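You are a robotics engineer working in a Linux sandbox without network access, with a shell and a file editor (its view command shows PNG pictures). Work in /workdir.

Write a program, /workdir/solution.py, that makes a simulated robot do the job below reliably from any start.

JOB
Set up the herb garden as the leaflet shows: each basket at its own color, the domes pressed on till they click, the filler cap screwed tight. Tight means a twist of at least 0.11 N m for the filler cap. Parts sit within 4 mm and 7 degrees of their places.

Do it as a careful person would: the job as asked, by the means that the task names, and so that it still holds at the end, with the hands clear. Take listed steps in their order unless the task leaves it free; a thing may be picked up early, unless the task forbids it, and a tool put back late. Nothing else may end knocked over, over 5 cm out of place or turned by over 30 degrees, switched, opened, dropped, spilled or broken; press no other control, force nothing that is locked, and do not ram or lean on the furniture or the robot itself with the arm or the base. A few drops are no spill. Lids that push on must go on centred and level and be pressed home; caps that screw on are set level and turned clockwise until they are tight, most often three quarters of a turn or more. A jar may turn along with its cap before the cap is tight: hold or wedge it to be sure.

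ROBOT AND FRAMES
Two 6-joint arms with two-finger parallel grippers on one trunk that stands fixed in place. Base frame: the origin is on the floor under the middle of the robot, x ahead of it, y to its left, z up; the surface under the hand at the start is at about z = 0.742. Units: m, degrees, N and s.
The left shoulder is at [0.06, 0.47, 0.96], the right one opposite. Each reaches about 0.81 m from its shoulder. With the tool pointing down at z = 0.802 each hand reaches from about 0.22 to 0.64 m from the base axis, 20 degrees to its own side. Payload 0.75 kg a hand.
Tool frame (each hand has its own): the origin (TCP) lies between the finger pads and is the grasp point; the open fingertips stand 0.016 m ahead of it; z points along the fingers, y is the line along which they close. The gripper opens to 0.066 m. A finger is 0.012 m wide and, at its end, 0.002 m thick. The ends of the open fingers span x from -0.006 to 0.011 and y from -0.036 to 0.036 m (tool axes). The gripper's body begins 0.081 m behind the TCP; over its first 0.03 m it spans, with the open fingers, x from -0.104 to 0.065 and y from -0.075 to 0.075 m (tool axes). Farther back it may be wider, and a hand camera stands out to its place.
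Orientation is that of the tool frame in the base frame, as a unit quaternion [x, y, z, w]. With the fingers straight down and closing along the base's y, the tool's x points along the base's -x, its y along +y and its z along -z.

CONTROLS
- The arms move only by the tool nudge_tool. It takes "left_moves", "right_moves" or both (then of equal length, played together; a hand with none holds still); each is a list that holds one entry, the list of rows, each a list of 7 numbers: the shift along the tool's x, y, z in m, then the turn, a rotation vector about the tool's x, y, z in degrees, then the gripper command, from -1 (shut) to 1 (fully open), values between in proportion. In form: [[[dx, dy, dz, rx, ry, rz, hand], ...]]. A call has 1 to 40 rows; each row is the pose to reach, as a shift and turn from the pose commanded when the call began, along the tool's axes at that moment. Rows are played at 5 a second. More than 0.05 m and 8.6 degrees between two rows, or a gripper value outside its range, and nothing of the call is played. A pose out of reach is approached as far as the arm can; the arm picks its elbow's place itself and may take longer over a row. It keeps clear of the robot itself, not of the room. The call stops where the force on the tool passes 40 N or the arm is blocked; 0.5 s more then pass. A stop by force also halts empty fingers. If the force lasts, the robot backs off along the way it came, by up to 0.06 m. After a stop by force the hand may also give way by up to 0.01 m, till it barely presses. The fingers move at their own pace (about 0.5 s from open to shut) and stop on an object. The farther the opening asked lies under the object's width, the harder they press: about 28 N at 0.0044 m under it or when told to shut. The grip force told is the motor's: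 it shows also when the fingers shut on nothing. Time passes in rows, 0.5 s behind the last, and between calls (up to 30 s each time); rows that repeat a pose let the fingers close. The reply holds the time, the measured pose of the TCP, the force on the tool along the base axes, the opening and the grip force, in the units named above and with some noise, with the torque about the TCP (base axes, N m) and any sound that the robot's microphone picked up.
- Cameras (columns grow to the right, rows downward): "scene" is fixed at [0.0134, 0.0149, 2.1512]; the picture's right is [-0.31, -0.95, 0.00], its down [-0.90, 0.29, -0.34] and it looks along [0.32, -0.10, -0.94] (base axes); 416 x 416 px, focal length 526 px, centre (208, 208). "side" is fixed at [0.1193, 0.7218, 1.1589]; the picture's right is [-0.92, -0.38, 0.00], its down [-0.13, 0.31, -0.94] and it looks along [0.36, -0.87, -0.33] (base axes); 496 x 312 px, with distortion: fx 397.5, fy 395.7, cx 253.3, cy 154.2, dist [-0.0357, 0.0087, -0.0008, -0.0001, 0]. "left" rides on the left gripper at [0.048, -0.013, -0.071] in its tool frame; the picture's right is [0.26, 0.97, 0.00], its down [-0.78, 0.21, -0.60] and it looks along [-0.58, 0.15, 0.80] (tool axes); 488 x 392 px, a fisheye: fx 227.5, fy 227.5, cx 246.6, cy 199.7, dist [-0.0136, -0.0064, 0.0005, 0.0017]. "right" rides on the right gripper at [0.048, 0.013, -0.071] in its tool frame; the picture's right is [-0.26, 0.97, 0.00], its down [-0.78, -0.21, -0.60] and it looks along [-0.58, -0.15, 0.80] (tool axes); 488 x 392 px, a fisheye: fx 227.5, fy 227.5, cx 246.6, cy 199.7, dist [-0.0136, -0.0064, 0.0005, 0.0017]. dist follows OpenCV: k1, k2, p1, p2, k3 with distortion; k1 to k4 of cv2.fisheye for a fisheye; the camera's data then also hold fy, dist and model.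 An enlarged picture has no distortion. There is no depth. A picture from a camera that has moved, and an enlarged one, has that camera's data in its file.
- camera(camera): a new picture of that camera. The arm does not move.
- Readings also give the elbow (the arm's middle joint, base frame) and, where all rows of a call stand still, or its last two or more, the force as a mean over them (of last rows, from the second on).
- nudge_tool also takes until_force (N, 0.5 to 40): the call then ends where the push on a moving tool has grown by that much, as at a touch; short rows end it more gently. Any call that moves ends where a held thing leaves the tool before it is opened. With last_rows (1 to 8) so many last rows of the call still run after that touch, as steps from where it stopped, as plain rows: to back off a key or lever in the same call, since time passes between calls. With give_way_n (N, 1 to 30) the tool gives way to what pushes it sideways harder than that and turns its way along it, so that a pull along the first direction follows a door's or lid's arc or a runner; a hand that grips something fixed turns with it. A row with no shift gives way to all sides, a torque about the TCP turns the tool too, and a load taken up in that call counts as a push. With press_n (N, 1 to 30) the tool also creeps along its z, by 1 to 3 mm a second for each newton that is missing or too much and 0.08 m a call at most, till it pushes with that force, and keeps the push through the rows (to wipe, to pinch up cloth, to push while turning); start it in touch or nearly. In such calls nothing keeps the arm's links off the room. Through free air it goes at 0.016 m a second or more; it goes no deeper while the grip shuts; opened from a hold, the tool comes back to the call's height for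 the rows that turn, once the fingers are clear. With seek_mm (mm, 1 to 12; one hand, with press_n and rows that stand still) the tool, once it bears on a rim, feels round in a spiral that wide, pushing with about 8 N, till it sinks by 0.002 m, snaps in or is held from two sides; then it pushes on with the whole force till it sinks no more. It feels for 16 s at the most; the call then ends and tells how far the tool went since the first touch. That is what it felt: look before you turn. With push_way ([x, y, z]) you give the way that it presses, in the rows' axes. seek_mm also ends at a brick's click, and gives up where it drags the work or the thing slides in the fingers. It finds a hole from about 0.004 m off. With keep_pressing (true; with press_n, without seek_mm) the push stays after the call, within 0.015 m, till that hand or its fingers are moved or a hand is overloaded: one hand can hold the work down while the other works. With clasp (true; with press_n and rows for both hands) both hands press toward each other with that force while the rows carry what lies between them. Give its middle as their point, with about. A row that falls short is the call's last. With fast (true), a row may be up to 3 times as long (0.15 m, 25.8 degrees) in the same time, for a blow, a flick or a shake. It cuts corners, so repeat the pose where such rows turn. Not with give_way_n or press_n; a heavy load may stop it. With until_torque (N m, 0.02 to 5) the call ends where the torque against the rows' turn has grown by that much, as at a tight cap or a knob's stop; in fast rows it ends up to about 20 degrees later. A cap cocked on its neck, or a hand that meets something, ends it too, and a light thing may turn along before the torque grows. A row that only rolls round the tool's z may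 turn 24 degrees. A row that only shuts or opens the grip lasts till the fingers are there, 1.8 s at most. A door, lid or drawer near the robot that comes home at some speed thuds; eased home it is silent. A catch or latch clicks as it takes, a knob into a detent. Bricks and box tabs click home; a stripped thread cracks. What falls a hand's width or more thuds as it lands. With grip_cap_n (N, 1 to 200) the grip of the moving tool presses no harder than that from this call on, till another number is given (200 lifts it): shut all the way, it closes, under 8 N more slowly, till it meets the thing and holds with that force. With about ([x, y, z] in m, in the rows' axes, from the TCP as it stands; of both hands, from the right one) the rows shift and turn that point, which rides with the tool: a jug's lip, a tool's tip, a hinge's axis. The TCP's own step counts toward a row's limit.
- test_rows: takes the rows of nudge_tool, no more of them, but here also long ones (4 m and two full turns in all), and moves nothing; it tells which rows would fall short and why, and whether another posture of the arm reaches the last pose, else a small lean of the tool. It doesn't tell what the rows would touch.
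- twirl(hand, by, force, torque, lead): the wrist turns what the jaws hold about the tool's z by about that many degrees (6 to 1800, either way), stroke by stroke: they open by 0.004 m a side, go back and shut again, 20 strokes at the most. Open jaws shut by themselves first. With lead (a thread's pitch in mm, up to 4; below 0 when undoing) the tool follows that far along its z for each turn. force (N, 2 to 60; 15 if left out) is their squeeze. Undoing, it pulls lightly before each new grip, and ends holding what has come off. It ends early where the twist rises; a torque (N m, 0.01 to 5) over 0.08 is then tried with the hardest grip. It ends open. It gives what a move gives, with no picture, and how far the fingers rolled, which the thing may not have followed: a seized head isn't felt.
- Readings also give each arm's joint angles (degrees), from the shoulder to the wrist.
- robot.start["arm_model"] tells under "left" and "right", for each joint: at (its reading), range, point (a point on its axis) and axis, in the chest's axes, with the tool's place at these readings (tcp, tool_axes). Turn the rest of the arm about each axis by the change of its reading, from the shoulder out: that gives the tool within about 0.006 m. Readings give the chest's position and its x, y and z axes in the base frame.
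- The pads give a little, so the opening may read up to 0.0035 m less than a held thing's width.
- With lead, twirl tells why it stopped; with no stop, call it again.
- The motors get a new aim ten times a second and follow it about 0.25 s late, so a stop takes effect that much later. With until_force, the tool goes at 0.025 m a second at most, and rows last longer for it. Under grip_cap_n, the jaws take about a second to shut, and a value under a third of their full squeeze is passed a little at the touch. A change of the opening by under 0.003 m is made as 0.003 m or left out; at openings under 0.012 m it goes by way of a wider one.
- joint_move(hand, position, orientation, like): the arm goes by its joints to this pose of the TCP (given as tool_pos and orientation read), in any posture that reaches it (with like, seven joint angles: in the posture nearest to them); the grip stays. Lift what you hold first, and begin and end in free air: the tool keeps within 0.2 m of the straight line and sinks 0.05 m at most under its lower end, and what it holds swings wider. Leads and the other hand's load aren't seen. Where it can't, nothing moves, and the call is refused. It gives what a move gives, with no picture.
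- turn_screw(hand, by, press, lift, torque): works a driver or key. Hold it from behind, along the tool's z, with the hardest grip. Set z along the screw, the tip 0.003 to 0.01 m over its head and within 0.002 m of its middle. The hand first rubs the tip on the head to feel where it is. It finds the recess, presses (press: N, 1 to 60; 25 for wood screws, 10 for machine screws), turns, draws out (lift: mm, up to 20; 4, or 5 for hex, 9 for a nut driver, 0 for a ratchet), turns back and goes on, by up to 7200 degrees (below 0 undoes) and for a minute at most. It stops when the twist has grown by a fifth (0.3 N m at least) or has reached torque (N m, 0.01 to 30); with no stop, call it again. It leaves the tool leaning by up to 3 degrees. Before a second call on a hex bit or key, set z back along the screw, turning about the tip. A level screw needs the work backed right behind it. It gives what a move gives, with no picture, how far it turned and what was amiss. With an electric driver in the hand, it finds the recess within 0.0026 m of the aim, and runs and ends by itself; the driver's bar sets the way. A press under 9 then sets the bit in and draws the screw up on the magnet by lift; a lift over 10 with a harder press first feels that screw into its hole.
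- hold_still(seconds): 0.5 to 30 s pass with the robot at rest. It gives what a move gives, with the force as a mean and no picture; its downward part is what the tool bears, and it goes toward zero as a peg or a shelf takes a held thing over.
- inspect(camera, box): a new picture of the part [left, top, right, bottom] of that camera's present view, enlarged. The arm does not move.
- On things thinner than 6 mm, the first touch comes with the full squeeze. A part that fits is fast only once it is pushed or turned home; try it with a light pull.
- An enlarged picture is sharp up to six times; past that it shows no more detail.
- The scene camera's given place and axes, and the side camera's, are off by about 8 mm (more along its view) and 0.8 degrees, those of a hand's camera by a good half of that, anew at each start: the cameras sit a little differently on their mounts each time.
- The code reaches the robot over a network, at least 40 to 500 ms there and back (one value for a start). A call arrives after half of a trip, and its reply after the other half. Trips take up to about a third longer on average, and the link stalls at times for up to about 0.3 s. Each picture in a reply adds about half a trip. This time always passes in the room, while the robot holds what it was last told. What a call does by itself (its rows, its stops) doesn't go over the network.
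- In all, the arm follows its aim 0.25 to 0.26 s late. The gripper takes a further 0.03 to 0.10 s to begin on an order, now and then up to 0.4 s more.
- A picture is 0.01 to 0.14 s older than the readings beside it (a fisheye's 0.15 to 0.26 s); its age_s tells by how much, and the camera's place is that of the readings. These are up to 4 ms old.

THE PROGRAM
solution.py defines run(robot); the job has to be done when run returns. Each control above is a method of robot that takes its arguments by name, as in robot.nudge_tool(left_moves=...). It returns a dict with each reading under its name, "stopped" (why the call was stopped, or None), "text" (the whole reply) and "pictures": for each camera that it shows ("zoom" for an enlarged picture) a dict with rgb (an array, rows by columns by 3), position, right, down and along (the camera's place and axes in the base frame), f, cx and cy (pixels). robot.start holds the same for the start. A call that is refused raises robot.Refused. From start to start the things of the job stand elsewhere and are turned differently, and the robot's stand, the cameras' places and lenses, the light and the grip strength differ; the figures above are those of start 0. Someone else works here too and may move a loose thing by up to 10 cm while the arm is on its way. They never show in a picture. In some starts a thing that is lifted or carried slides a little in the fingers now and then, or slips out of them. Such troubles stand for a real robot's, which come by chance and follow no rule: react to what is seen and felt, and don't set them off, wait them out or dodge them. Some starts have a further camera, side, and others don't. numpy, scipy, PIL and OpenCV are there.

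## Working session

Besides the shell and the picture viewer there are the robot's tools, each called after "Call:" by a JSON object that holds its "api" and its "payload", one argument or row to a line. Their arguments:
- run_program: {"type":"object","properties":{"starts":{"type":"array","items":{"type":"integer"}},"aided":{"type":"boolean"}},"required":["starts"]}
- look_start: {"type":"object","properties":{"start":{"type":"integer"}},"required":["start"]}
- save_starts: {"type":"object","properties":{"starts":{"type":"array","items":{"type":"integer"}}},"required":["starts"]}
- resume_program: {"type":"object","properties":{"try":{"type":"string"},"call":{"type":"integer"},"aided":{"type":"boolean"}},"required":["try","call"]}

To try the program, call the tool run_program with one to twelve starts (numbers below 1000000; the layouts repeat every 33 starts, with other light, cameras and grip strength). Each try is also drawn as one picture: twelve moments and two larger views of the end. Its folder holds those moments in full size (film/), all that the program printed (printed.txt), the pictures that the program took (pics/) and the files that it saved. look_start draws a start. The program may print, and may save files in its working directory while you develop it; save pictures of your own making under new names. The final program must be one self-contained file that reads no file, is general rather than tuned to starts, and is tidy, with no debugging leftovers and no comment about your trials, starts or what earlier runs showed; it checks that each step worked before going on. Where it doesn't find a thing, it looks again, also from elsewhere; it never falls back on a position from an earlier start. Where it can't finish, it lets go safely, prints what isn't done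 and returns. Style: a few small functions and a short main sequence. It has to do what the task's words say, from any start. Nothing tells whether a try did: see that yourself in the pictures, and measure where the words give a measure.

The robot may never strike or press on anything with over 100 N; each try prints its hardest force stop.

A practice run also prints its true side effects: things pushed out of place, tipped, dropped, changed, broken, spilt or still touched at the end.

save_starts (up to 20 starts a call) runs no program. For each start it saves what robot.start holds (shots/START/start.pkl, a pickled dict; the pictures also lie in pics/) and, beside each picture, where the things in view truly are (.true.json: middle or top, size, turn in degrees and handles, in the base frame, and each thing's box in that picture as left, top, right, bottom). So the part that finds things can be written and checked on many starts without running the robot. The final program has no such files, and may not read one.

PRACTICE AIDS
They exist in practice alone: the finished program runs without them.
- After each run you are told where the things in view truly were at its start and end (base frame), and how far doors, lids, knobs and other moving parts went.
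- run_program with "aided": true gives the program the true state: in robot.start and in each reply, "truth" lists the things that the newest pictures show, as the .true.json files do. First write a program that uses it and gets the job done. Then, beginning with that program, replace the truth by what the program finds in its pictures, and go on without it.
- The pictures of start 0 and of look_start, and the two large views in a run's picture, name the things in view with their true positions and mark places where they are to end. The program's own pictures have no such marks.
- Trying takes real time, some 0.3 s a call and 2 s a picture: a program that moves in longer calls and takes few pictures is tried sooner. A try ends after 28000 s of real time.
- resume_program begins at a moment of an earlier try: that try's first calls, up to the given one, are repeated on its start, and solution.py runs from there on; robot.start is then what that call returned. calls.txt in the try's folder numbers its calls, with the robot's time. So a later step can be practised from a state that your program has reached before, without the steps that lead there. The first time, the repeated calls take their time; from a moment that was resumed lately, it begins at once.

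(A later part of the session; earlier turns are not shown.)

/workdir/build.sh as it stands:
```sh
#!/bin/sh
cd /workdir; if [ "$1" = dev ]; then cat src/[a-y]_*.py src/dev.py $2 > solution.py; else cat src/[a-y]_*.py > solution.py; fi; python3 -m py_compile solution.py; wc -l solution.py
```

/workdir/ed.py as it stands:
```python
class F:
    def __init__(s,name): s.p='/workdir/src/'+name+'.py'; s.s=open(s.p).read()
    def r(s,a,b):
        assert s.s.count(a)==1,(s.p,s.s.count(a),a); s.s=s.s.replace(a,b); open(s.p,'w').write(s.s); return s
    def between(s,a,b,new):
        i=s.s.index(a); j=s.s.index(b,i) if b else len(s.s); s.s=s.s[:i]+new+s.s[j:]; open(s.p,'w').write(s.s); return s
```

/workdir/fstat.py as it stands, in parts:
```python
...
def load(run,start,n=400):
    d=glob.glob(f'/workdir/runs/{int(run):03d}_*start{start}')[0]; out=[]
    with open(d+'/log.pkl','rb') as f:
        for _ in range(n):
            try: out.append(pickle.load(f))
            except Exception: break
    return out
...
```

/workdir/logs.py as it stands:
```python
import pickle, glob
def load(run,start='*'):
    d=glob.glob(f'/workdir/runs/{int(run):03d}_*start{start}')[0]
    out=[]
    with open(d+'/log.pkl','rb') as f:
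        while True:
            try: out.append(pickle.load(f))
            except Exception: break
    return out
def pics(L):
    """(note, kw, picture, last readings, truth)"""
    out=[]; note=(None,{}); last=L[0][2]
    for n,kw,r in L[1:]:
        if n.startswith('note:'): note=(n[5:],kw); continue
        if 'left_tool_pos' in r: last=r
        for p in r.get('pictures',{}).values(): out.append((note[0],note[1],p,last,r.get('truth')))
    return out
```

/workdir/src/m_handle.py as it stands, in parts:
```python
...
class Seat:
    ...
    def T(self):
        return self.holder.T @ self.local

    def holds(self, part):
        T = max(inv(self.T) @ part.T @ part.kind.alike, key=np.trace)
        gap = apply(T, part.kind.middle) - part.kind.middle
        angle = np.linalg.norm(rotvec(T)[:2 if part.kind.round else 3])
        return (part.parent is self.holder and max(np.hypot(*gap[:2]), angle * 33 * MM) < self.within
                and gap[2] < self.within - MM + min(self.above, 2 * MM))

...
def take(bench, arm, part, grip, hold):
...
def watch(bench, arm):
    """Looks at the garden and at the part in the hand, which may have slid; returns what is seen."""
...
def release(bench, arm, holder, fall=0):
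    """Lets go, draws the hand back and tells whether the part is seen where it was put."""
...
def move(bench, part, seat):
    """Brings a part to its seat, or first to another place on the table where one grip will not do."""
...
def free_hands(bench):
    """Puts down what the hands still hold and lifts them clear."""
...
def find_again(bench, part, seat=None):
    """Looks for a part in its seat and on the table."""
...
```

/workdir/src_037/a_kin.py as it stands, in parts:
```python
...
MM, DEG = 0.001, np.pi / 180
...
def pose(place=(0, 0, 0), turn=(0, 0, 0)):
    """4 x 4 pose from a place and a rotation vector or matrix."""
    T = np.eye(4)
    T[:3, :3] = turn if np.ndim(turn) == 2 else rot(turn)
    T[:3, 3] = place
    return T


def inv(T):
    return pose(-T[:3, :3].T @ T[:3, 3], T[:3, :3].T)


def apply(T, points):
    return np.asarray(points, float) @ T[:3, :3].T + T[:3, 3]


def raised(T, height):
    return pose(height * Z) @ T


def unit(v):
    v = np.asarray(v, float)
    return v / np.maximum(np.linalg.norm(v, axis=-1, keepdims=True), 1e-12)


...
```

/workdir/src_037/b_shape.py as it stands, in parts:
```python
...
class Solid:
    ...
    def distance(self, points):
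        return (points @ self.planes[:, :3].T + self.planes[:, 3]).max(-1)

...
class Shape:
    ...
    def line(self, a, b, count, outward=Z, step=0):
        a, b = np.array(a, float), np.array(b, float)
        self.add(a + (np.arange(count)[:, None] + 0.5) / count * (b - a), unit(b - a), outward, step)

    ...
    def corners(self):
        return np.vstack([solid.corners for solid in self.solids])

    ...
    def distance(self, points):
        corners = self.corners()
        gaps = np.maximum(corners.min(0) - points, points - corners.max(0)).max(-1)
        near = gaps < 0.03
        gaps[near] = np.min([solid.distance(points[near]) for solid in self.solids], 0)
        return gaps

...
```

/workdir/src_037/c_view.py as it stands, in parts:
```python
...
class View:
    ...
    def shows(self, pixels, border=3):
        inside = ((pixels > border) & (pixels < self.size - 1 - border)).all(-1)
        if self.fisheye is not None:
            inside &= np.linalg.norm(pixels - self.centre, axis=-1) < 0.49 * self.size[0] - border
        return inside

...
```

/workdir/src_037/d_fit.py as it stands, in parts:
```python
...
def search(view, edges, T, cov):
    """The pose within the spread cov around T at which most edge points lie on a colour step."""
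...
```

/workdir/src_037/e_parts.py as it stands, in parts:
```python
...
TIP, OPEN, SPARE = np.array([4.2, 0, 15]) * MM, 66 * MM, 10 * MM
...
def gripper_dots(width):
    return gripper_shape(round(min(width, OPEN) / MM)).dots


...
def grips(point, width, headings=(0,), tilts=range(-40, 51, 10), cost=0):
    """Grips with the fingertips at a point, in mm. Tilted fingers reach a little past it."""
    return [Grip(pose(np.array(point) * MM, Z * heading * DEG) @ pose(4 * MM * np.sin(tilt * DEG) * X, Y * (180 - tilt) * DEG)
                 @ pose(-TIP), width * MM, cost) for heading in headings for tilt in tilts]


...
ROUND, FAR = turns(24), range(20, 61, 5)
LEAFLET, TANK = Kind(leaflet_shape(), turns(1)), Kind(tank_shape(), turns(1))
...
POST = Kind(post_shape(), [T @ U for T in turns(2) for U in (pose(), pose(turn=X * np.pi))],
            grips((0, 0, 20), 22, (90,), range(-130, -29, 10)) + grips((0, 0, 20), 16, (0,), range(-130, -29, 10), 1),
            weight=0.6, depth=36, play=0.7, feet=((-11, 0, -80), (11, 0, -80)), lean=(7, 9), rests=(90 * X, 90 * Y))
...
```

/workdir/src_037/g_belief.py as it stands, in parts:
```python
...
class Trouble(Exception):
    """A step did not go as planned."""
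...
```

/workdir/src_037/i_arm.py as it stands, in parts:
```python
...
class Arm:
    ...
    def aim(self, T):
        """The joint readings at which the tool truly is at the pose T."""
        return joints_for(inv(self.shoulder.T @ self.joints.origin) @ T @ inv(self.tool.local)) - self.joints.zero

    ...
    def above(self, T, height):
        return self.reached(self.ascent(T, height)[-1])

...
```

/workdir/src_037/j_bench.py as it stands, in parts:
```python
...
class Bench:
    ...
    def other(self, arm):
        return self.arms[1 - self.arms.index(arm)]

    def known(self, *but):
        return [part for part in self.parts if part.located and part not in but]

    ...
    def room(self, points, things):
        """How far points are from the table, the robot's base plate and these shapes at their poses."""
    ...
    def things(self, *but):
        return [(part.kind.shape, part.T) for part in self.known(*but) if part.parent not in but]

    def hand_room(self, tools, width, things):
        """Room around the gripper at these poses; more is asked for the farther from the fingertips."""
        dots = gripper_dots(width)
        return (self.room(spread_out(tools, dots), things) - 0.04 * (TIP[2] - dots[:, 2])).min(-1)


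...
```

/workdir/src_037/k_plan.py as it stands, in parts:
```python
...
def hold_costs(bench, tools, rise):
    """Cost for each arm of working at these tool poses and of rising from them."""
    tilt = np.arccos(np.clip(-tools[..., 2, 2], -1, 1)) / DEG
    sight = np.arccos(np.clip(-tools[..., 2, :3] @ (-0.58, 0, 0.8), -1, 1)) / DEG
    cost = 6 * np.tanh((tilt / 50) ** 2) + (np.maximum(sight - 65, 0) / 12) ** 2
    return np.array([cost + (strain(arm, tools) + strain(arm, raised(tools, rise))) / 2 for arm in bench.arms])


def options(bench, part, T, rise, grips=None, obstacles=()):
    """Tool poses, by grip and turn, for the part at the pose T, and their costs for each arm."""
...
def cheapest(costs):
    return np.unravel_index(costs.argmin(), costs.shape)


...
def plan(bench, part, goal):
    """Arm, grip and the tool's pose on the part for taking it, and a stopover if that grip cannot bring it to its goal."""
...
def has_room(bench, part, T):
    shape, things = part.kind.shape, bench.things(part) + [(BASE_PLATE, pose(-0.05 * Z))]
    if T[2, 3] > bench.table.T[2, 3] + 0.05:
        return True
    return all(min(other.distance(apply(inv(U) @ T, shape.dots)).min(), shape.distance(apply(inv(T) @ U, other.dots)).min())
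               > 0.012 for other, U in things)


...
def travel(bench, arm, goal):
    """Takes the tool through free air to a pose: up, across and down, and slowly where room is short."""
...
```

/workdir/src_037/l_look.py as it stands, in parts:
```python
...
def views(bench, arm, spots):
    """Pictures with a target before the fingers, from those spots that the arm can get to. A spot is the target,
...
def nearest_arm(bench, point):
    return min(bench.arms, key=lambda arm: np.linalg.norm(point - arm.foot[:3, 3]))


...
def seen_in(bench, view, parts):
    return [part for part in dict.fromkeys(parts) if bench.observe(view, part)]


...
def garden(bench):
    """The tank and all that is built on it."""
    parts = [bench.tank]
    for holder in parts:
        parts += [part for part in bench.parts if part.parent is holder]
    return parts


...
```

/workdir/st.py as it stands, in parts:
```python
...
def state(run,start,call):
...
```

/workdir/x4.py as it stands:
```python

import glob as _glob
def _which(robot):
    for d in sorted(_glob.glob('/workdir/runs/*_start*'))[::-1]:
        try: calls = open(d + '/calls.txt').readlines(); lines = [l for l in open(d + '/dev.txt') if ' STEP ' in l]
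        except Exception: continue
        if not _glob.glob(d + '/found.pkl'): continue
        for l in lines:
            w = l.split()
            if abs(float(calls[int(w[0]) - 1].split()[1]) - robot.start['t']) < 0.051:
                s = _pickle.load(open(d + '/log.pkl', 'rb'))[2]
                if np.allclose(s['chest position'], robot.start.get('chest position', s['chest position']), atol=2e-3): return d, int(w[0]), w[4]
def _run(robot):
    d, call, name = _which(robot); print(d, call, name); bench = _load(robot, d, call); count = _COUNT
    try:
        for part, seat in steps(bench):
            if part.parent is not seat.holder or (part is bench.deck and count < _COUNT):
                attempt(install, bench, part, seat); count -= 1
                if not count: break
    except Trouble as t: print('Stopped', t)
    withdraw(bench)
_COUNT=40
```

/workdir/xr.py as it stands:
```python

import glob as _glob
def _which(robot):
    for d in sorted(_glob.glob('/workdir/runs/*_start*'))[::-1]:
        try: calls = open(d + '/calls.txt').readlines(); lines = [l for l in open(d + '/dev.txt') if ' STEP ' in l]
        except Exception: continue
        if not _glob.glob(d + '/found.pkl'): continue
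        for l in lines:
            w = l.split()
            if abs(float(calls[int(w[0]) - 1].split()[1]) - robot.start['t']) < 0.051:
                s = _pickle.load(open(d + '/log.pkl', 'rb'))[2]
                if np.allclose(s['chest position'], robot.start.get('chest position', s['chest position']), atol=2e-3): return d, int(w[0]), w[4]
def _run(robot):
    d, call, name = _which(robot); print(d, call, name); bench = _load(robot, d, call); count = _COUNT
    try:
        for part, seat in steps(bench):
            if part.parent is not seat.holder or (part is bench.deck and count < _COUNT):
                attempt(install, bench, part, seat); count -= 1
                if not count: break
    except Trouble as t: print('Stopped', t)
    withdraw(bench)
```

View /workdir/runs/037_start97/film.png

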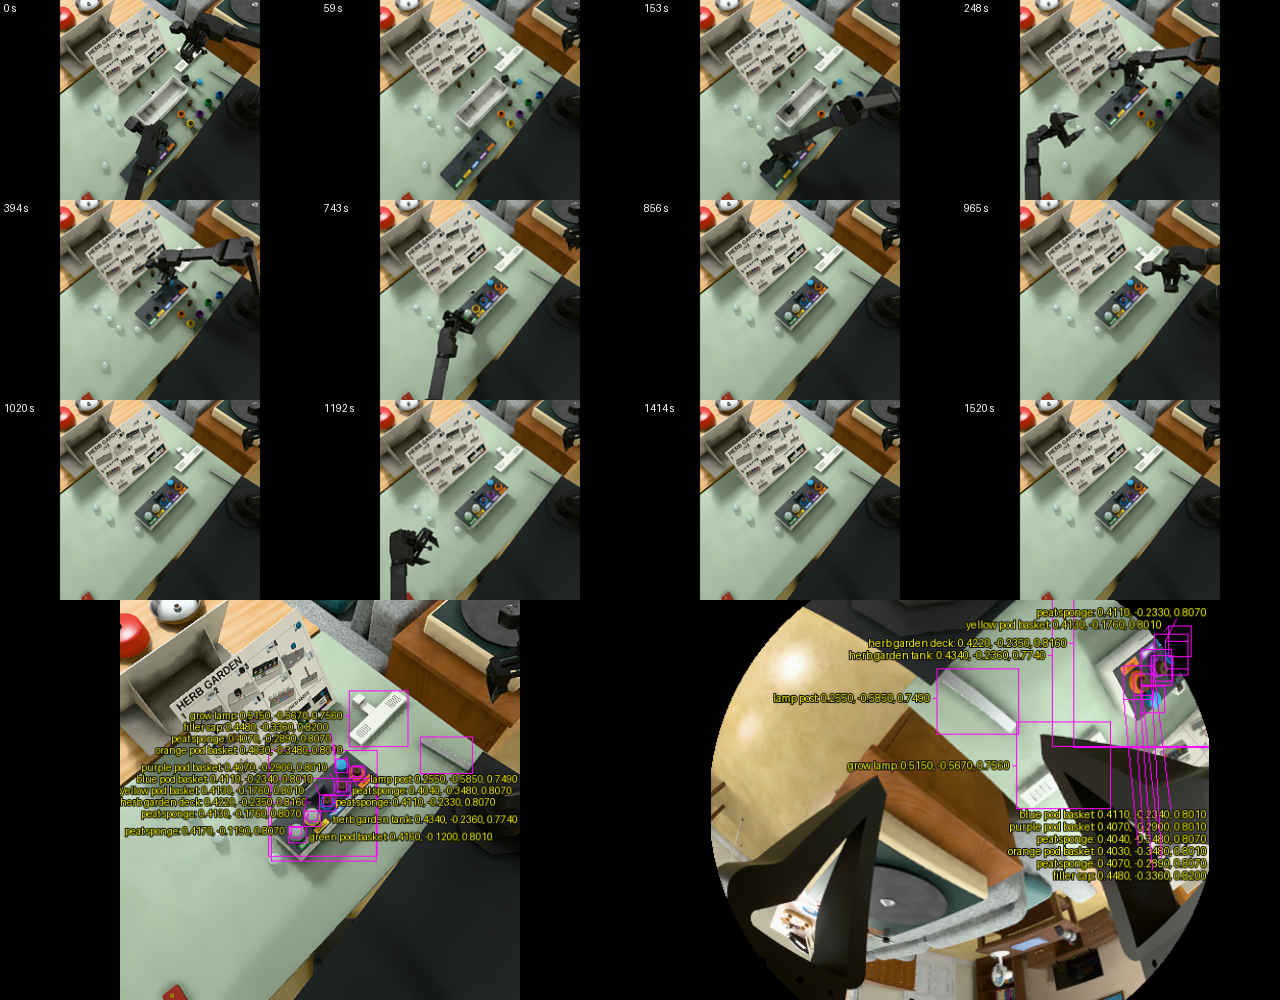

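```bash
cd /workdir && cat src/f_chain.py; python3 - <<'EOF'
import pickle
s=pickle.load(open('shots/0/start.pkl','rb'))
m=s['arm_model']['left']
for j in (m['joints'] if 'joints' in m else m): print(j)
print({k:v for k,v in m.items() if k!='joints'} if isinstance(m,dict) else '')
EOF
cat st.py
```

```text
# ---------------------------------------------------------------- arm geometry

AXES = np.array([Z, Y, Y, X, Y, X])
LINKS = np.array([(0, 0, 0), (0, 0, 0), (0.06, 0, 0.3), (0.2, 0, 0), (0.1, 0, 0), (0, 0, 0)])
HAND, FOLD = 0.1997, np.array([0, 0, np.pi / 2, 0, 0, 0])
LOWEST, HIGHEST = np.radians([(-175, -104, 2, -175, -105, -175), (175, 70, 178, 175, 126, 175)])
MASSES = np.array([0, 0.79, 0.32, 0.41, 0.12, 0.65])
CENTRES = np.array([(0, 0, 0, 1), (0.02, 0, 0.2, 1), (0.105, 0, 0, 1), (0.05, 0, 0, 1), (0.046, 0, 0.01, 1),
                    (0.11, 0, 0.01, 1)])


def chain(q):
    """Frames of the six links and of the tool, from the shoulder."""
    frames, T = [], np.eye(4)
    for axis, link, angle in zip(AXES, LINKS, q - FOLD):
        T = T @ pose(link, axis * angle)
        frames.append(T)
    return np.array(frames + [T @ pose(HAND * X, Y * np.pi / 2)])


def jacobian(frames):
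    """Shift of the TCP and turn of the tool, in base axes, for each joint."""
    axes = np.einsum('nij,nj->ni', frames[:6, :3, :3], AXES)
    return np.vstack([np.cross(axes, frames[6, :3, 3] - frames[:6, :3, 3]).T, axes.T])


def joints_for(T):
    """Joint angles for tool poses given from the shoulder; nan where they are out of reach."""
    wrist = T[..., :3, 3] - HAND * T[..., :3, 2]
    upper, lower, crank = np.linalg.norm(LINKS[2]), 0.3, np.arctan2(0.06, 0.3)
    span = np.linalg.norm(wrist, axis=-1)
    span = np.where((span < upper + lower) & (span > 0.05), span, np.nan)
    waist = np.arctan2(wrist[..., 1], wrist[..., 0])
    shoulder = np.arccos(wrist[..., 2] / span) - np.arccos((upper ** 2 + span ** 2 - lower ** 2) / (2 * upper * span))
    elbow = np.arccos((span ** 2 - upper ** 2 - lower ** 2) / (2 * upper * lower))
    pitch = shoulder + elbow
    along = np.stack([np.sin(pitch) * np.cos(waist), np.sin(pitch) * np.sin(waist), np.cos(pitch)], -1)
    across = np.stack([-np.sin(waist), np.cos(waist), 0 * waist], -1)
    R = np.stack([along, across, np.cross(along, across)], -2) @ T[..., :3, :3]
    return np.stack([waist, shoulder - crank, elbow + crank, np.arctan2(R[..., 1, 2], -R[..., 2, 2]),
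                     np.arccos(R[..., 0, 2].clip(-1, 1)), np.arctan2(R[..., 0, 1], -R[..., 0, 0])], -1)


def within_limits(q, margin=0):
    return ((q > LOWEST + margin) & (q < HIGHEST - margin)).all(-1)


def weight(frames):
    """Torque of the arm's own weight at each joint."""
    loads = np.einsum('nij,nj->ni', frames[:6], CENTRES) * MASSES[:, None]
    loads = np.cumsum(loads[::-1], 0)[::-1]
    moments = np.cross(loads[:, :3] - loads[:, 3:] * frames[:6, :3, 3], -9.81 * Z)
    return np.einsum('nij,nj,ni->n', frames[:6, :3, :3], AXES, moments)
at
range
point
axis
slides
tcp
tool_axes
{'at': [54.67, 29.46, 0.0, 65.81, 0.01, 85.79, 54.41], 'range': [[-175.0, 175.0], [-104.0, 70.0], [0.0, 0.0], [2.0, 178.0], [-175.0, 175.0], [-105.0, 126.0], [-175.0, 175.0]], 'point': [[0.06, 0.47, -0.0481], [0.06, 0.47, 0.0], [0.06, 0.47, 0.0], [0.1753, 0.3073, 0.2319], [0.2905, 0.1449, 0.2136], [0.348, 0.0636, 0.2044], [0.3469, 0.0652, 0.0997]], 'axis': [[0.0, 0.0, -1.0], [0.8159, 0.5782, 0.0], [0.0, 0.0, 0.0], [0.8159, 0.5782, 0.0], [-0.5758, 0.8124, 0.0917], [0.8159, 0.5783, -0.0002], [0.0108, -0.0149, 0.9998]], 'slides': [False, False, False, False, False, False, False], 'tcp': [0.346, 0.0666, 0.0047], 'tool_axes': [[-0.9999, 0.0037, 0.01], [0.0038, 0.9999, 0.0149], [-0.01, 0.0149, -0.9998]]}
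"""state(run,start,call) -> bench as saved at that call"""
from mock import *
import logs
def state(run,start,call):
    d=glob.glob(f'/workdir/runs/{int(run):03d}_*start{start}')[0]
    class R:
        class Refused(Exception): pass
        start=pickle.load(open(d+'/log.pkl','rb'))[2]
    b=Bench(R); F=b.belief.frames; f=open(d+'/states.pkl','rb'); n=-1
    while n<call: n,s=pickle.load(f)
    for fr,(p,dd) in zip(F,s['frames']): vars(fr).update(dd); fr.parent=None if p is None else F[p]
    for a,dd in zip(b.arms,s['arms']): vars(a).update({k:v for k,v in dd.items() if k=='command' or np.shape(v)==np.shape(getattr(a,k,None))})
    b.belief.cov=s['cov']; b.top=np.unpackbits(s['top']).reshape(b.top.shape); b.clutter=np.unpackbits(s['clutter']).reshape(b.top.shape)>0
    return b
```

```bash
cd /workdir && cat lay.py; cat mock_patch.py; ls shots | wc -l; ls runs/037_start97; df -h . | tail -1
```

```text
import json, glob, pickle, numpy as np
def things(i):
    out=[]
    for f in glob.glob(f'shots/{i}/pics/*.true.json'):
        for t in json.load(open(f))['things']:
            if not any(o['name']==t['name'] and o['centre']==t['centre'] for o in out): out.append(t)
    return out
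if __name__=='__main__':
  for i in range(33):
    T=things(i)
    g=lambda n:[t for t in T if n in t['name']]
    s=pickle.load(open(f'shots/{i}/start.pkl','rb'))
    f=lambda t:'(%.2f %5.2f %4d)'%(t['centre'][0],t['centre'][1],t['yaw'])
    print('%2d'%i,len(T),'side' in s['pictures'],g('tank')[0]['foot_top_z'][0],'tank',f(g('tank')[0]),'deck',f(g('deck')[0]),'pump',f(g('pump')[0]),'post',f(g('post')[0]),g('post')[0]['foot_top_z'][1]-g('post')[0]['foot_top_z'][0]>0.019,'lamp',f(g('grow')[0]),'cap',f(g('cap')[0]))
  print(set(t['name']+str(t['size'])+str(t['tilt']) for i in range(33) for t in things(i)))
Bench.orient=lambda s,v,p: True
Bench.observe=lambda s,v,p: True
EXTRA=pickle.load(open('/workdir/extra.pkl','rb'))
def _survey(b,views,parts,wary=True):
    parts=[p for p in parts if not p.located]
    if not parts: return
    rng=np.random.default_rng(LAYOUT); b.table.local=pose(TR['tank'][0][2,3]*Z); E=EXTRA[LAYOUT]; b.top=ndimage.shift(np.unpackbits(E['top']).reshape(b.top.shape),SHIFT[:2,3]/CELL,order=0)
    t=TR['tank'][0]; TR['leaflet']=list(E['leaflet']) or [pose(t[:3,3]+(.19,0,0),-Z*np.pi/2)]; TR['dome']=[T for T in E['dome'] if LAYOUT!=11 or T[0,3]<.68]
    for p in parts:
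        if TR.get(p.name): T=SHIFT@TR[p.name].pop()
        else:
            while True:
                T=SHIFT@pose((rng.uniform(.25,.55),rng.uniform(0,.45),t[2,3]))
                if has_room(b,p,T) and all(has_room(b,p,T@pose(d)) for d in .02*np.array([X,-X,Y,-Y])): break
        p.attach(b.table,1,1,T)
Bench.find=_survey; Bench.map_table=lambda b,v:0; Bench.survey=lambda b,p:b.find(0,p)
label_colours=lambda b:('green','yellow','blue','purple','orange')
_plan=plan
def plan(b,p,g):
    t=time.time(); r=_plan(b,p,g); R.stop_w[r[0].name]=r[1].width; T=p.T@r[2]; a=np.arctan2(-T[2,0],-T[2,2])/DEG
    if os.environ.get('V') or (p.name=='deck' and r[3] is not None): print('%s %s%.0f%s'%(p.name[:4],r[0].name[0].upper(),a,'' if r[3] is None else ' STOP%.2f'%r[3][2,3]),end='|')
    return r
def find_again(b,p,s=None): s and p.attach(s.holder,1,1,s.T); b.link.clicks=1
def free_hands(b): [setattr(a,'load',None) for a in b.arms]
_bs=best_stroke
def best_stroke(b,c):
    r=_bs(b,c); T=c.T@r[1][0]; print('STROKE %s%.0f x%d'%(r[0].name[0].upper(),np.arctan2(-T[2,0],-T[2,2])/DEG,15*len(r[1])-15),end='|'); return r
_tc=stroke
def stroke(a,c,h,s): f=_tc(a,c,h,s); c.local[2,3]=max(c.local[2,3]-(len(h)-1)*MM/8,.0107); return f+[True]*2*int(c.local[2,3]<.0108)
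_line=Arm.line
def line(a,T,push=None):
    _line(a,T,push)
    if push and push>10: a.link.clicks=1
Arm.line=line
_travel=travel
def travel(b,arm,goal):
    play=Arm.play
    def g(a,c):
        q0=a.joints.read; play(a,c); P=finely(np.vstack([q0,c-c[-1]+a.joints.read])); r=way_room(b,a,np.vstack([q0,P]))
        if r.min()<min(r[0]-3*MM,r[-1]-3*MM,8*MM): print('NEAR',a.load and a.load.name,np.int32(np.r_[r[0],r.min(),r[-1]]/MM),'%d/%d'%(r.argmin(),len(r)),end='|')
    Arm.play=g
    try:
        try: _travel(b,arm,goal)
        finally: Arm.play=play
    except Trouble as t:
        if os.environ.get('DBG'):
            print('\nNOWAY',arm.name,arm.tool.T[:3,3],arm.joints.read/DEG,goal[:3,3],arm.aim(goal)/DEG,'load',arm.load and arm.load.name, 'room',way_room(b,arm,[arm.joints.read,arm.aim(goal)])/MM)
            for h in (0,.03,.06,.1,.15,.2,.3): print(h,arm.aim(arm.above(goal,h))/DEG,arm.aim(arm.above(arm.tool.T,h))/DEG)
        raise
_fetch=fetch
def fetch(b,p):
    print('FETCH',p.name,end='|'); R.stop_w={k:p.kind.grips[0].width for k in R.stop_w}; return _fetch(b,p)
93
calls.txt
dev.txt
film
film.png
fits.pkl
found.pkl
log.pkl
obs.pkl
pics
printed.txt
solution.py
states.pkl
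/dev/vda        252G   26G   56G  32% /
```

```bash
cd /workdir && cat > t.py <<'EOF'
import glob,pickle,numpy as np,re,lay
from collections import defaultdict
L=defaultdict(dict)
S=np.array([(.06,.47),(.06,-.47)])
for d in sorted(glob.glob('runs/0[23]*_start*')):
    try: f=pickle.load(open(d+'/found.pkl','rb'))
    except Exception: continue
    i=int(re.search(r'start(\d+)',d).group(1))
    t=[T for n,T in f if n=='tank'][0]
    far=sorted([(round(np.linalg.norm(S-T[:2,3],axis=1).min(),3),n[:4]) for n,T in f if T is not None and n not in('leaflet','tank')])[::-1]
    L[i%33][i]=(t[:2,3],far[0])
for l in sorted(L):
    print(l,' '.join('%d(%.2f %.2f %s %.3f)'%(i,*v[0],v[1][1],v[1][0]) for i,v in sorted(L[l].items())))
EOF
python3 t.py
```

```text
0 66(0.49 -0.16 dome 0.705) 99(0.49 -0.16 dome 0.705)
1 67(0.45 -0.09 dome 0.662) 100(0.45 -0.09 dome 0.662)
2 68(0.51 -0.08 spon 0.701) 101(0.51 -0.08 spon 0.700)
3 69(0.48 0.07 spon 0.698) 102(0.48 0.07 spon 0.696)
4 70(0.45 -0.11 dome 0.657) 103(0.50 -0.12 dome 0.700)
5 71(0.42 -0.12 spon 0.661) 104(0.47 -0.03 spon 0.657)
6 72(0.42 -0.13 dome 0.680)
7 73(0.43 -0.02 pump 0.681)
8 74(0.56 0.01 spon 0.684)
9 75(0.48 -0.24 dome 0.699)
10 76(0.40 -0.15 dome 0.625)
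11 77(0.54 0.12 spon 0.654)
12 78(0.43 -0.12 spon 0.684)
13 46(0.46 -0.15 spon 0.687) 79(0.46 -0.15 spon 0.690)
14 47(0.46 -0.13 dome 0.592) 80(0.46 -0.13 dome 0.592)
15 48(0.48 0.07 spon 0.739) 81(0.48 0.07 spon 0.738)
16 49(0.51 -0.18 dome 0.693) 82(0.50 -0.18 dome 0.693)
17 50(0.46 -0.10 dome 0.695) 83(0.46 -0.10 dome 0.695)
18 51(0.55 -0.16 spon 0.737) 84(0.55 -0.16 spon 0.738)
19 52(0.47 -0.13 dome 0.618) 85(0.47 -0.13 dome 0.617)
20 53(0.45 0.03 spon 0.627) 86(0.45 0.03 lamp 0.628)
21 54(0.52 -0.06 spon 0.658) 87(0.52 -0.06 spon 0.659)
22 55(0.45 -0.06 spon 0.603) 88(0.45 -0.06 spon 0.603)
23 89(0.43 -0.08 spon 0.670)
24 57(0.44 -0.11 dome 0.669) 90(0.44 -0.11 dome 0.671)
25 58(0.48 -0.02 dome 0.562) 91(0.48 -0.02 dome 0.563)
26 59(0.44 -0.08 spon 0.679) 92(0.44 -0.07 spon 0.679)
27 60(0.46 -0.08 pump 0.654) 93(0.46 -0.08 pump 0.654)
28 61(0.52 -0.07 post 0.816) 94(0.52 -0.07 lamp 0.580)
29 62(0.46 0.03 spon 0.692) 95(0.46 0.03 spon 0.693)
30 63(0.59 -0.13 dome 0.646) 96(0.48 -0.04 spon 0.521)
31 64(0.43 -0.14 dome 0.728) 97(0.42 -0.24 dome 0.776)
32 65(0.51 0.02 lamp 0.704) 98(0.51 0.02 lamp 0.705)
```

```bash
cd /workdir && ls runs/037_start97/film; python3 - <<'EOF'
from PIL import Image
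import glob
f=sorted(glob.glob('runs/037_start97/film/*'))
a=Image.open(f[1]).convert('RGB'); b=Image.open(f[6]).convert('RGB'); print(a.size)
w,h=a.size
o=Image.new('RGB',(1200,750)); 
for k,im in enumerate((a,b)): o.paste(im.crop((0,int(.2*h),int(.6*w),int(.95*h))).resize((600,750),Image.LANCZOS),(600*k,0))
o.save('v/a.png')
EOF
```

```text
00_0s.png
01_59s.png
02_153s.png
03_248s.png
04_394s.png
05_743s.png
06_856s.png
07_965s.png
08_1020s.png
09_1192s.png
10_1414s.png
11_1520s.png
(640, 400)
```

View /workdir/v/a.png

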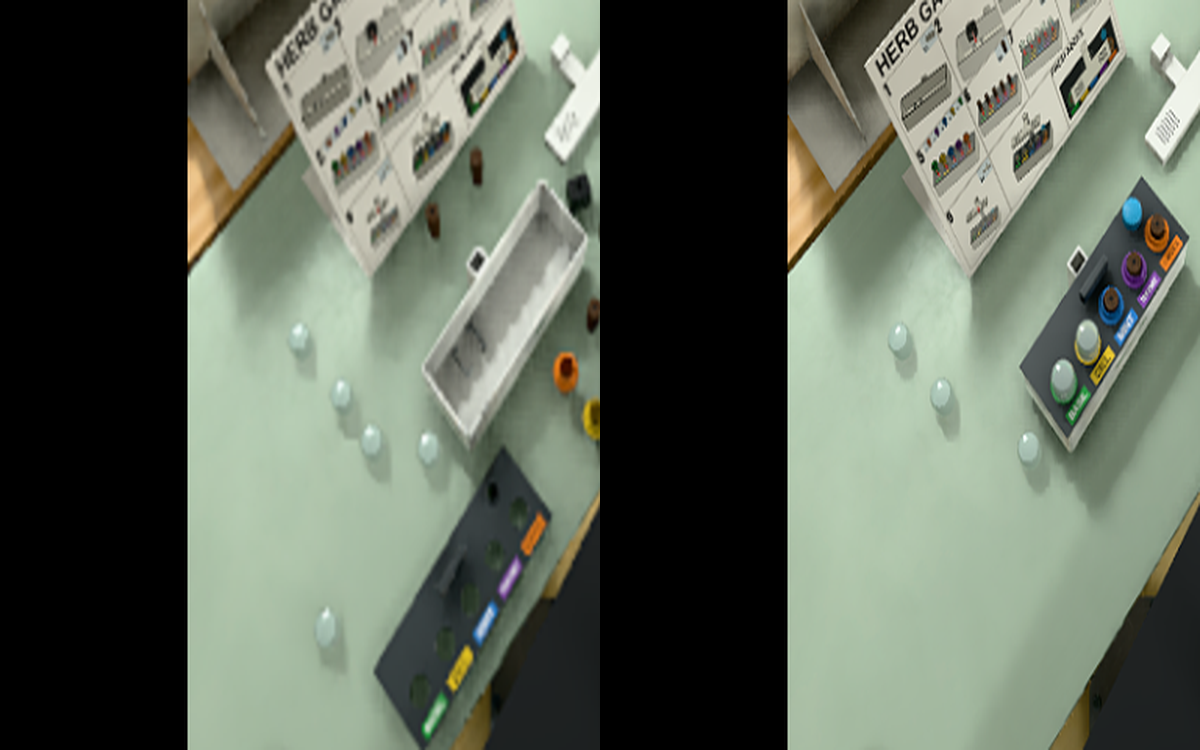

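```bash
cd /workdir && cat > t.py <<'EOF'
from ed import F
m = F('m_handle')
m.between('def set_down(bench, arm, T):', 'def move(', '''def lay(bench, arm, T):
    """Brings the held part down to the pose T on the table."""
    part = arm.load
    tools, costs = options(bench, part, T, 0.03, arm.holds())
    tool = tools[cheapest(costs[bench.arms.index(arm)])]
    travel(bench, arm, arm.above(tool, 0.03))
    watch(bench, arm)
    arm.line(raised(tool, apply(T, part.kind.middle)[2] - apply(tool @ part.local, part.kind.middle)[2] - MM), push=0)


def set_down(bench, arm, T):
    lay(bench, arm, T)
    release(bench, arm, bench.table)


''')
m.s += '''

def too_far(bench, part):
    gap = (part.T - nearest_arm(bench, part.middle).foot)[:2, 3]
    return np.linalg.norm(gap) > 0.7 and np.isinf(options(bench, part, part.T, 0.03)[1].min())


def rake(bench, part):
    """Pushes a part that no hand can reach toward one arm, with the post held out in the other hand."""
    if not shows(bench, part):
        part.missed.append(part.T)
        raise Trouble('it is not where it was')
    post = bench.post
    find_again(bench, post)
    taker = bench.other(nearest_arm(bench, post.middle))
    way = unit((taker.foot - part.T)[:3, 3] * (1, 1, 0))
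    behind = pose(part.T[:3, 3], Z * np.arctan2(way[1], way[0])) @ pose((-0.045, 0.05 * taker.side, 0.006)) @ POST.rests[0]
    arm, grip, hold, stopover = plan(bench, post, behind)
    take(bench, arm, post, grip, hold)
    if stopover is not None:
        return set_down(bench, arm, stopover)
    lay(bench, arm, behind)
    arm.line(pose(0.1 * way) @ arm.tool.T, push=0)
    free_hands(bench)
    find_again(bench, part)
'''
open(m.p,'w').write(m.s)
F('l_look').r('''    """Looks at a part of the garden from several sides and tells whether it is there."""
    spots = [(part.middle, heading, 35, 0.09) for heading in (-35, 0, 35)]
    seen = [part in seen_in(bench, view, garden(bench)) for view in views(bench, nearest_arm(bench, part.middle), spots)]
''','''    """Looks at a part from several sides and tells whether it is there."""
    pictures = views(bench, nearest_arm(bench, part.middle), [(part.middle, heading, 35, 0.09) for heading in (-35, 0, 35)])
    seen = [part in seen_in(bench, view, garden(bench) + [part]) for view in pictures]
''')
F('y_main').r('''    if not seat.holds(part):
        move(bench, part, seat)
''','''    if part.parent is bench.table and part not in (bench.post, bench.lamp) and too_far(bench, part):
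        rake(bench, part)
    elif not seat.holds(part):
        move(bench, part, seat)
''')
F('h_map').r("< 0.785 for","< 0.8 for")
EOF
python3 t.py; cat > t2.py <<'EOF'
from st import *
b=state(37,97,470)
part=[d for d in b.domes if too_far(b,d)]; print([d.T[:3,3] for d in part]); part=part[0]; post=b.post
taker = b.other(nearest_arm(b, post.middle))
way = unit((taker.foot - part.T)[:3, 3] * (1, 1, 0))
for off in (0.04,0.05,0.06):
    behind = pose(part.T[:3, 3], Z * np.arctan2(way[1], way[0])) @ pose((-0.045, off * taker.side, 0.006)) @ POST.rests[0]
    tools,c=options(b,post,behind,.046); a,g,k=cheapest(c)
    print(behind[:3,3]*100,c.min((1,2)),b.arms[a].aim(tools[g,k])/DEG,np.arccos(-tools[g,k][2,2])/DEG)
    r=plan(b,post,behind); print(r[0].name,r[1].width,r[3])
EOF
python3 t2.py
```

```text
[array([0.69, 0.01, 0.74])]
[69.92 -4.63 75.28] [inf inf] [-47.54    nan    nan    nan    nan    nan] 40.00000000000001Traceback (most recent call last):
  File "/workdir/t2.py", line 10, in <module>
    r=plan(b,post,behind); print(r[0].name,r[1].width,r[3])
  File "/workdir/src/k_plan.py", line 78, in plan
    raise Trouble('no grip reaches both the part and its place')
mock.Trouble: no grip reaches both the part and its place
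```

```bash
cd /workdir && cat > t.py <<'EOF'
from ed import F
F('e_parts').r('''range(-130, -29, 10), 1),
''','''range(-130, -29, 10), 1)
            + grips((0, 0, 55), 22, (90,), (-50, -40), 12) + grips((0, 0, 55), 16, (0,), (-50, -40), 12),
''')
EOF
python3 t.py; python3 t2.py
```

```text
[array([0.69, 0.01, 0.74])]
[69.92 -4.63 75.28] [inf inf] [-47.54    nan    nan    nan    nan    nan] 40.00000000000001Traceback (most recent call last):
  File "/workdir/t2.py", line 10, in <module>
    r=plan(b,post,behind); print(r[0].name,r[1].width,r[3])
  File "/workdir/src/k_plan.py", line 78, in plan
    raise Trouble('no grip reaches both the part and its place')
mock.Trouble: no grip reaches both the part and its place
```

```bash
cd /workdir && cat > t2.py <<'EOF'
from st import *
b=state(37,97,470)
part=[d for d in b.domes if too_far(b,d)][0]; post=b.post
taker = b.other(nearest_arm(b, post.middle))
way = unit((taker.foot - part.T)[:3, 3] * (1, 1, 0))
print(b.leaflet.T, apply(b.leaflet.T,LEAFLET.shape.corners())[:,:2])
G=[(z,t,grips((0,0,z),22,(90,),(t,))[0]) for z in (20,40,55) for t in (-30,-35,-40,-45,-50,-60,-120,-130,-140,-145)]
for off in (0.05,0.06):
    behind = pose(part.T[:3, 3], Z * np.arctan2(way[1], way[0])) @ pose((-0.04, off * taker.side, 0.006)) @ POST.rests[0]
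    tools,c=options(b,post,behind,.046,[g[2] for g in G])
    h=hold_costs(b,tools,.046)[1]
    for g,(z,t,gr) in enumerate(G):
        k=h[g].argmin()
        if np.isfinite(h[g,k]): print(off,z,t,round(h[g,k],1),round(c[1,g].min(),1),b.arms[1].aim(tools[g,k])/DEG,np.round(b.hand_room(tools[g,k],.032,b.things(post))/MM), POST.shape.distance(apply(gr.T, gripper_dots(gr.width + SPARE))).min()>MM)
EOF
python3 t2.py
```

```text
[[-0.07  1.    0.    0.64]
 [-1.   -0.07  0.   -0.32]
 [ 0.   -0.    1.    0.74]
 [ 0.    0.    0.    1.  ]] [[ 0.65 -0.12]
 [ 0.65 -0.12]
 [ 0.8  -0.13]
 [ 0.8  -0.13]
 [ 0.62 -0.53]
 [ 0.62 -0.53]
 [ 0.77 -0.55]
 [ 0.77 -0.55]]
0.05 40 -30 14.7 inf [  26.09   66.15   56.87   89.5    23.77 -102.12] -13.0 True
0.05 40 -35 12.1 inf [ 26.59  66.1   53.56  69.79  23.44 -82.48] -12.0 True
0.05 40 -40 10.2 inf [ 27.13  66.8   48.95  50.78  26.16 -63.48] -11.0 True
0.05 40 -45 9.8 inf [ 27.71  68.52  42.58  35.78  31.76 -48.42] -11.0 True
0.05 55 -30 14.2 inf [  25.34   63.46   62.81   96.1    24.6  -109.85] -10.0 True
0.05 55 -35 11.6 inf [ 25.86  63.14  59.95  77.35  23.11 -91.16] -9.0 True
0.05 55 -40 9.1 inf [ 26.43  63.47  56.03  57.57  24.51 -71.38] -9.0 True
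0.05 55 -45 7.1 inf [ 27.03  64.57  50.83  40.9   28.81 -54.69] -8.0 True
0.05 55 -50 6.9 inf [ 27.67  66.7   43.87  28.7   35.54 -42.42] -8.0 True
0.06 20 -30 15.8 inf [ 26.58  68.19  52.43  84.32  23.46 -96.17] -16.0 True
0.06 20 -35 13.5 inf [ 27.06  68.37  48.7   64.31  24.04 -76.24] -14.0 True
0.06 20 -40 12.5 inf [ 27.58  69.45  43.39  46.17  27.75 -58.08] -13.0 True
0.06 40 -30 14.3 inf [  25.6    64.32   60.91   94.04   24.28 -107.42] -11.0 True
0.06 40 -35 11.6 inf [ 26.11  64.08  57.92  74.92  23.16 -88.36] -10.0 True
0.06 40 -40 9.2 inf [ 26.67  64.52  53.8   55.32  24.98 -68.77] -10.0 True
0.06 40 -45 7.6 inf [ 27.26  65.79  48.28  39.19  29.68 -52.61] -9.0 True
0.06 40 -50 8.3 inf [ 27.88  68.22  40.73  27.47  36.86 -40.8 ] -9.0 True
0.06 55 -30 14.2 inf [  24.82   61.85   66.42   99.81   25.31 -114.32] -7.0 True
0.06 55 -35 11.7 inf [ 25.35  61.39  63.78  81.94  23.18 -96.47] -7.0 True
0.06 55 -40 9.1 inf [ 25.94  61.53  60.18  62.    23.79 -76.53] -7.0 True
0.06 55 -45 6.7 inf [ 26.57  62.36  55.49  44.36  27.32 -58.86] -6.0 True
0.06 55 -50 5.3 inf [ 27.22  64.04  49.39  31.14  33.3  -45.6 ] -6.0 True
```

```bash
cd /workdir && cat > t.py <<'EOF'
from ed import F
m=F('m_handle')
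m.between('def too_far(', None, '''def remoteness(bench, point):
    return np.hypot(*(point - nearest_arm(bench, point).foot[:3, 3])[:2])


def too_far(bench, part):
    return remoteness(bench, part.middle) > 0.7 and np.isinf(options(bench, part, part.T, 0.03)[1].min())


def rake(bench, part):
    """Pushes a part that no hand can reach toward one arm, with the post held out in the other hand."""
    def cost(T):
        return options(bench, post, T, 0.05)[1].min() + 300 * remoteness(bench, part.middle + 0.08 * T[:3, 0])
    if not shows(bench, part):
        part.missed.append(part.T)
        raise Trouble('it is not where it was')
    post = bench.post
    find_again(bench, post)
    behind = min((pose(part.T[:3, 3]) @ T @ pose((-0.045, y, 0.006)) @ POST.rests[0] for T in ROUND for y in (-0.05, 0.05)),
                 key=lambda T: cost(T) if has_room(bench, post, T) else np.inf)
    arm, grip, hold, stopover = plan(bench, post, behind)
    take(bench, arm, post, grip, hold)
    if stopover is not None:
        return set_down(bench, arm, stopover)
    lay(bench, arm, behind)
    arm.line(pose(0.1 * behind[:3, 0]) @ arm.tool.T, push=0)
    free_hands(bench)
    find_again(bench, part)
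''')
EOF
python3 t.py; cat > t2.py <<'EOF'
from st import *
b=bench=state(37,97,470)
part=[d for d in b.domes if too_far(b,d)][0]; post=b.post
for k,T in enumerate(ROUND):
  for y in (-.05,.05):
    U=pose(part.T[:3, 3]) @ T @ pose((-0.045, y, 0.006)) @ POST.rests[0]
    c=options(bench, post, U, 0.05)[1].min((1,2))
    if np.isfinite(c.min()):
        print(k*15,y,c,remoteness(bench, part.middle + 0.08 * U[:3, 0]),has_room(b,post,U))
        r=plan(b,post,U); print(r[0].name,r[1].width,r[1].cost,r[3] if r[3] is None else r[3][:3,3])
EOF
python3 t2.py
```

```text
15 0.05 [18.69   inf] 0.8282240982623039 False
right 0.022 0 [ 0.29 -0.15  0.75]
30 0.05 [6.51  inf] 0.8113508461848103 False
right 0.022 0 [ 0.29 -0.13  0.75]
45 0.05 [18.71   inf] 0.7919618529113552 False
right 0.022 0 [ 0.29 -0.15  0.75]
60 0.05 [32.24   inf] 0.7712417268597007 False
right 0.022 0 [ 0.29 -0.15  0.75]
90 0.05 [ inf 22.3] 0.731363387532523 False
right 0.022 0 [ 0.54 -0.28  0.75]
105 0.05 [ inf 9.19] 0.7151533593356886 False
right 0.022 0 [ 0.32 -0.1   0.75]
120 0.05 [ inf 8.11] 0.703265167316541 False
right 0.022 0 [ 0.32 -0.1   0.75]
135 0.05 [  inf 18.58] 0.6967454743729782 False
right 0.022 0 [ 0.54 -0.28  0.75]
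210 -0.05 [23.04   inf] 0.7115500917875622 False
right 0.022 0 [ 0.29 -0.08  0.75]
225 -0.05 [10.66   inf] 0.7115063544132632 False
right 0.022 0 [ 0.29 -0.13  0.75]
240 -0.05 [6.26  inf] 0.7174466577725365 False
right 0.022 0 [ 0.29 -0.13  0.75]
255 -0.05 [6.12  inf] 0.7288280351676603 False
right 0.022 0 [ 0.29 -0.13  0.75]
270 -0.05 [18.49   inf] 0.7446484567261578 False
right 0.022 0 [ 0.29 -0.15  0.75]
300 -0.05 [  inf 29.23] 0.7841948816702095 False
right 0.022 0 [ 0.54 -0.28  0.75]
330 -0.05 [ inf 9.15] 0.8245667264177539 False
right 0.022 0 [ 0.32 -0.1   0.75]
345 -0.05 [  inf 20.31] 0.8417513647436384 False
right 0.022 0 [ 0.54 -0.28  0.75]
```

```bash
cd /workdir && cat > t2.py <<'EOF'
from st import *
b=bench=state(37,97,470)
part=[d for d in b.domes if too_far(b,d)][0]; post=b.post
T=pose(part.T[:3, 3]) @ ROUND[8] @ pose((-0.045, .05, 0.006)) @ POST.rests[0]; shape=POST.shape
for p in b.known(post):
    other,U=p.kind.shape,p.T
    d=other.distance(apply(inv(U) @ T, shape.dots)).min(), shape.distance(apply(inv(T) @ U, other.dots)).min()
    if min(d)<.03: print(p.name,np.array(d)/MM)
EOF
python3 t2.py; sed -n 1,60p src/b_shape.py
```

```text
leaflet [27.72 37.45]
dome [ 6.37 15.36]


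# ---------------------------------------------------------------- shapes

class Solid:
    """Convex body, given by its corners in mm."""

    def __init__(self, corners):
        self.corners = np.asarray(corners, float) * MM
        self.planes = np.unique(ConvexHull(self.corners).equations.round(6), axis=0)
        self.middle = (self.corners.max(0) + self.corners.min(0)) / 2
        self.radius = np.linalg.norm(self.corners - self.middle, axis=1).max()

    def distance(self, points):
        return (points @ self.planes[:, :3].T + self.planes[:, 3]).max(-1)

    def hides(self, points, eye, margin):
        """Which points cannot be seen from the eye, with the body grown by the margin."""
        sight = self.middle - eye
        if sight @ sight - (unit(points - eye) @ sight).max(initial=0) ** 2 > (self.radius + margin) ** 2:
            return False
        start = points @ self.planes[:, :3].T + self.planes[:, 3] - margin
        rate = (eye - points) @ self.planes[:, :3].T
        meet = -start / np.where(np.abs(rate) < 1e-12, 1e-12, rate)
        enter = np.where(rate < 0, meet, 0).max(1)
        leave = np.where(rate >= 0, meet, 1).min(1)
        return np.maximum(enter, 0) < np.minimum(leave, 1)


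def box(x0, x1, y0, y1, z0, z1):
    return Solid([(x, y, z) for x in (x0, x1) for y in (y0, y1) for z in (z0, z1)])


def cone(*profile, at=(0, 0)):
    """A round body, from its radii and their heights in turn."""
    return Solid([(at[0] + r * np.cos(a), at[1] + r * np.sin(a), z)
                  for r, z in zip(profile[::2], profile[1::2]) for a in np.arange(16) * np.pi / 8])


def spokes(count):
    a = (np.arange(count) + 0.5) * 2 * np.pi / count
    return np.column_stack([np.cos(a), np.sin(a), 0 * a])


class Shape:
    """A part's bodies and the edges that it shows in a picture; sizes are given in mm.

    Each edge point has a tangent and an outward direction. Its step tells whether the picture
    gets darker (-1) or brighter (+1) outward, or 0 where that depends on the background; it is doubled
    for an edge that shows only in some lights.
    """

    def __init__(self, *solids):
        self.solids, self.sides, self.shoulders = list(solids), [], []
        self.edges = np.zeros((0, 10))

    def add(self, points, tangents, outward, step):
        columns = [np.broadcast_to(c, (len(points), 3)) for c in (points * MM, tangents, outward)]
        self.edges = np.vstack([self.edges, np.column_stack(columns + [np.full(len(points), step)])])
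```

```bash
cd /workdir && cat > t.py <<'EOF'
from ed import F
m=F('m_handle')
m.r("pose((-0.045, y, 0.006))","pose((-0.06, y, 0.006))").r("pose(0.1 * behind[:3, 0])","pose(0.11 * behind[:3, 0])")
EOF
python3 t.py; cat > t2.py <<'EOF'
from st import *
b=bench=state(37,97,470)
part=[d for d in b.domes if too_far(b,d)][0]; post=b.post
for back in (.05,.06):
 for k,T in enumerate(ROUND):
  for y in (-.05,.05):
    U=pose(part.T[:3, 3]) @ T @ pose((-back, y, 0.006)) @ POST.rests[0]
    c=options(bench, post, U, 0.05)[1].min((1,2))
    if np.isfinite(c.min()) and 5<k<20:
        print(back,k*15,y,c,remoteness(bench, part.middle + 0.08 * U[:3, 0]),has_room(b,post,U))
EOF
python3 t2.py
```

```text
0.05 90 0.05 [  inf 20.13] 0.731363387532523 False
0.05 105 0.05 [inf 8.4] 0.7151533593356886 False
0.05 120 0.05 [ inf 7.98] 0.703265167316541 False
0.05 135 0.05 [  inf 21.41] 0.6967454743729782 False
0.05 210 -0.05 [23.89   inf] 0.7115500917875622 False
0.05 225 -0.05 [10.83   inf] 0.7115063544132632 False
0.05 240 -0.05 [6.25  inf] 0.7174466577725365 False
0.05 255 -0.05 [5.94  inf] 0.7288280351676603 False
0.05 270 -0.05 [16.42   inf] 0.7446484567261578 False
0.06 90 0.05 [  inf 15.05] 0.731363387532523 False
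0.06 105 0.05 [ inf 7.22] 0.7151533593356886 False
0.06 120 0.05 [ inf 7.77] 0.703265167316541 False
0.06 225 -0.05 [11.04   inf] 0.7115063544132632 False
0.06 240 -0.05 [6.22  inf] 0.7174466577725365 False
0.06 255 -0.05 [5.74  inf] 0.7288280351676603 False
0.06 270 -0.05 [9.09  inf] 0.7446484567261578 True
```

```bash
cd /workdir && cat > t.py <<'EOF'
from ed import F
m=F('m_handle')
m.between('def rake(', None, '''def rake_start(bench, part):
    """A pose of the post beside the part, from which a push along the post's x brings the part within reach."""
    def cost(T):
        if bench.room(apply(T, POST.shape.dots), bench.things(bench.post, part)).min() < 5 * MM:
            return np.inf
        return options(bench, bench.post, T, 0.05)[1].min() + 300 * remoteness(bench, part.middle + 0.08 * T[:3, 0])
    beside = [T @ pose((-0.05, y, 0.006)) @ POST.rests[0] for T in ROUND for y in (-0.05, 0.05)]
    return min(pose(part.T[:3, 3]) @ beside, key=cost)


def rake(bench, part):
    """Pushes a part that no hand can reach toward one arm, with the post held out in the other hand."""
    if not shows(bench, part):
        part.missed.append(part.T)
        raise Trouble('it is not where it was')
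    find_again(bench, bench.post)
    start = rake_start(bench, part)
    arm, grip, hold, stopover = plan(bench, bench.post, start)
    take(bench, arm, bench.post, grip, hold)
    if stopover is not None:
        return set_down(bench, arm, stopover)
    lay(bench, arm, start)
    arm.line(pose(0.1 * start[:3, 0]) @ arm.tool.T, push=0)
    free_hands(bench)
    find_again(bench, part)
''')
EOF
python3 t.py; (cat xr.py; echo "_COUNT=40") > x4.py; ./build.sh dev x4.py
```

```text
2158 solution.py
```

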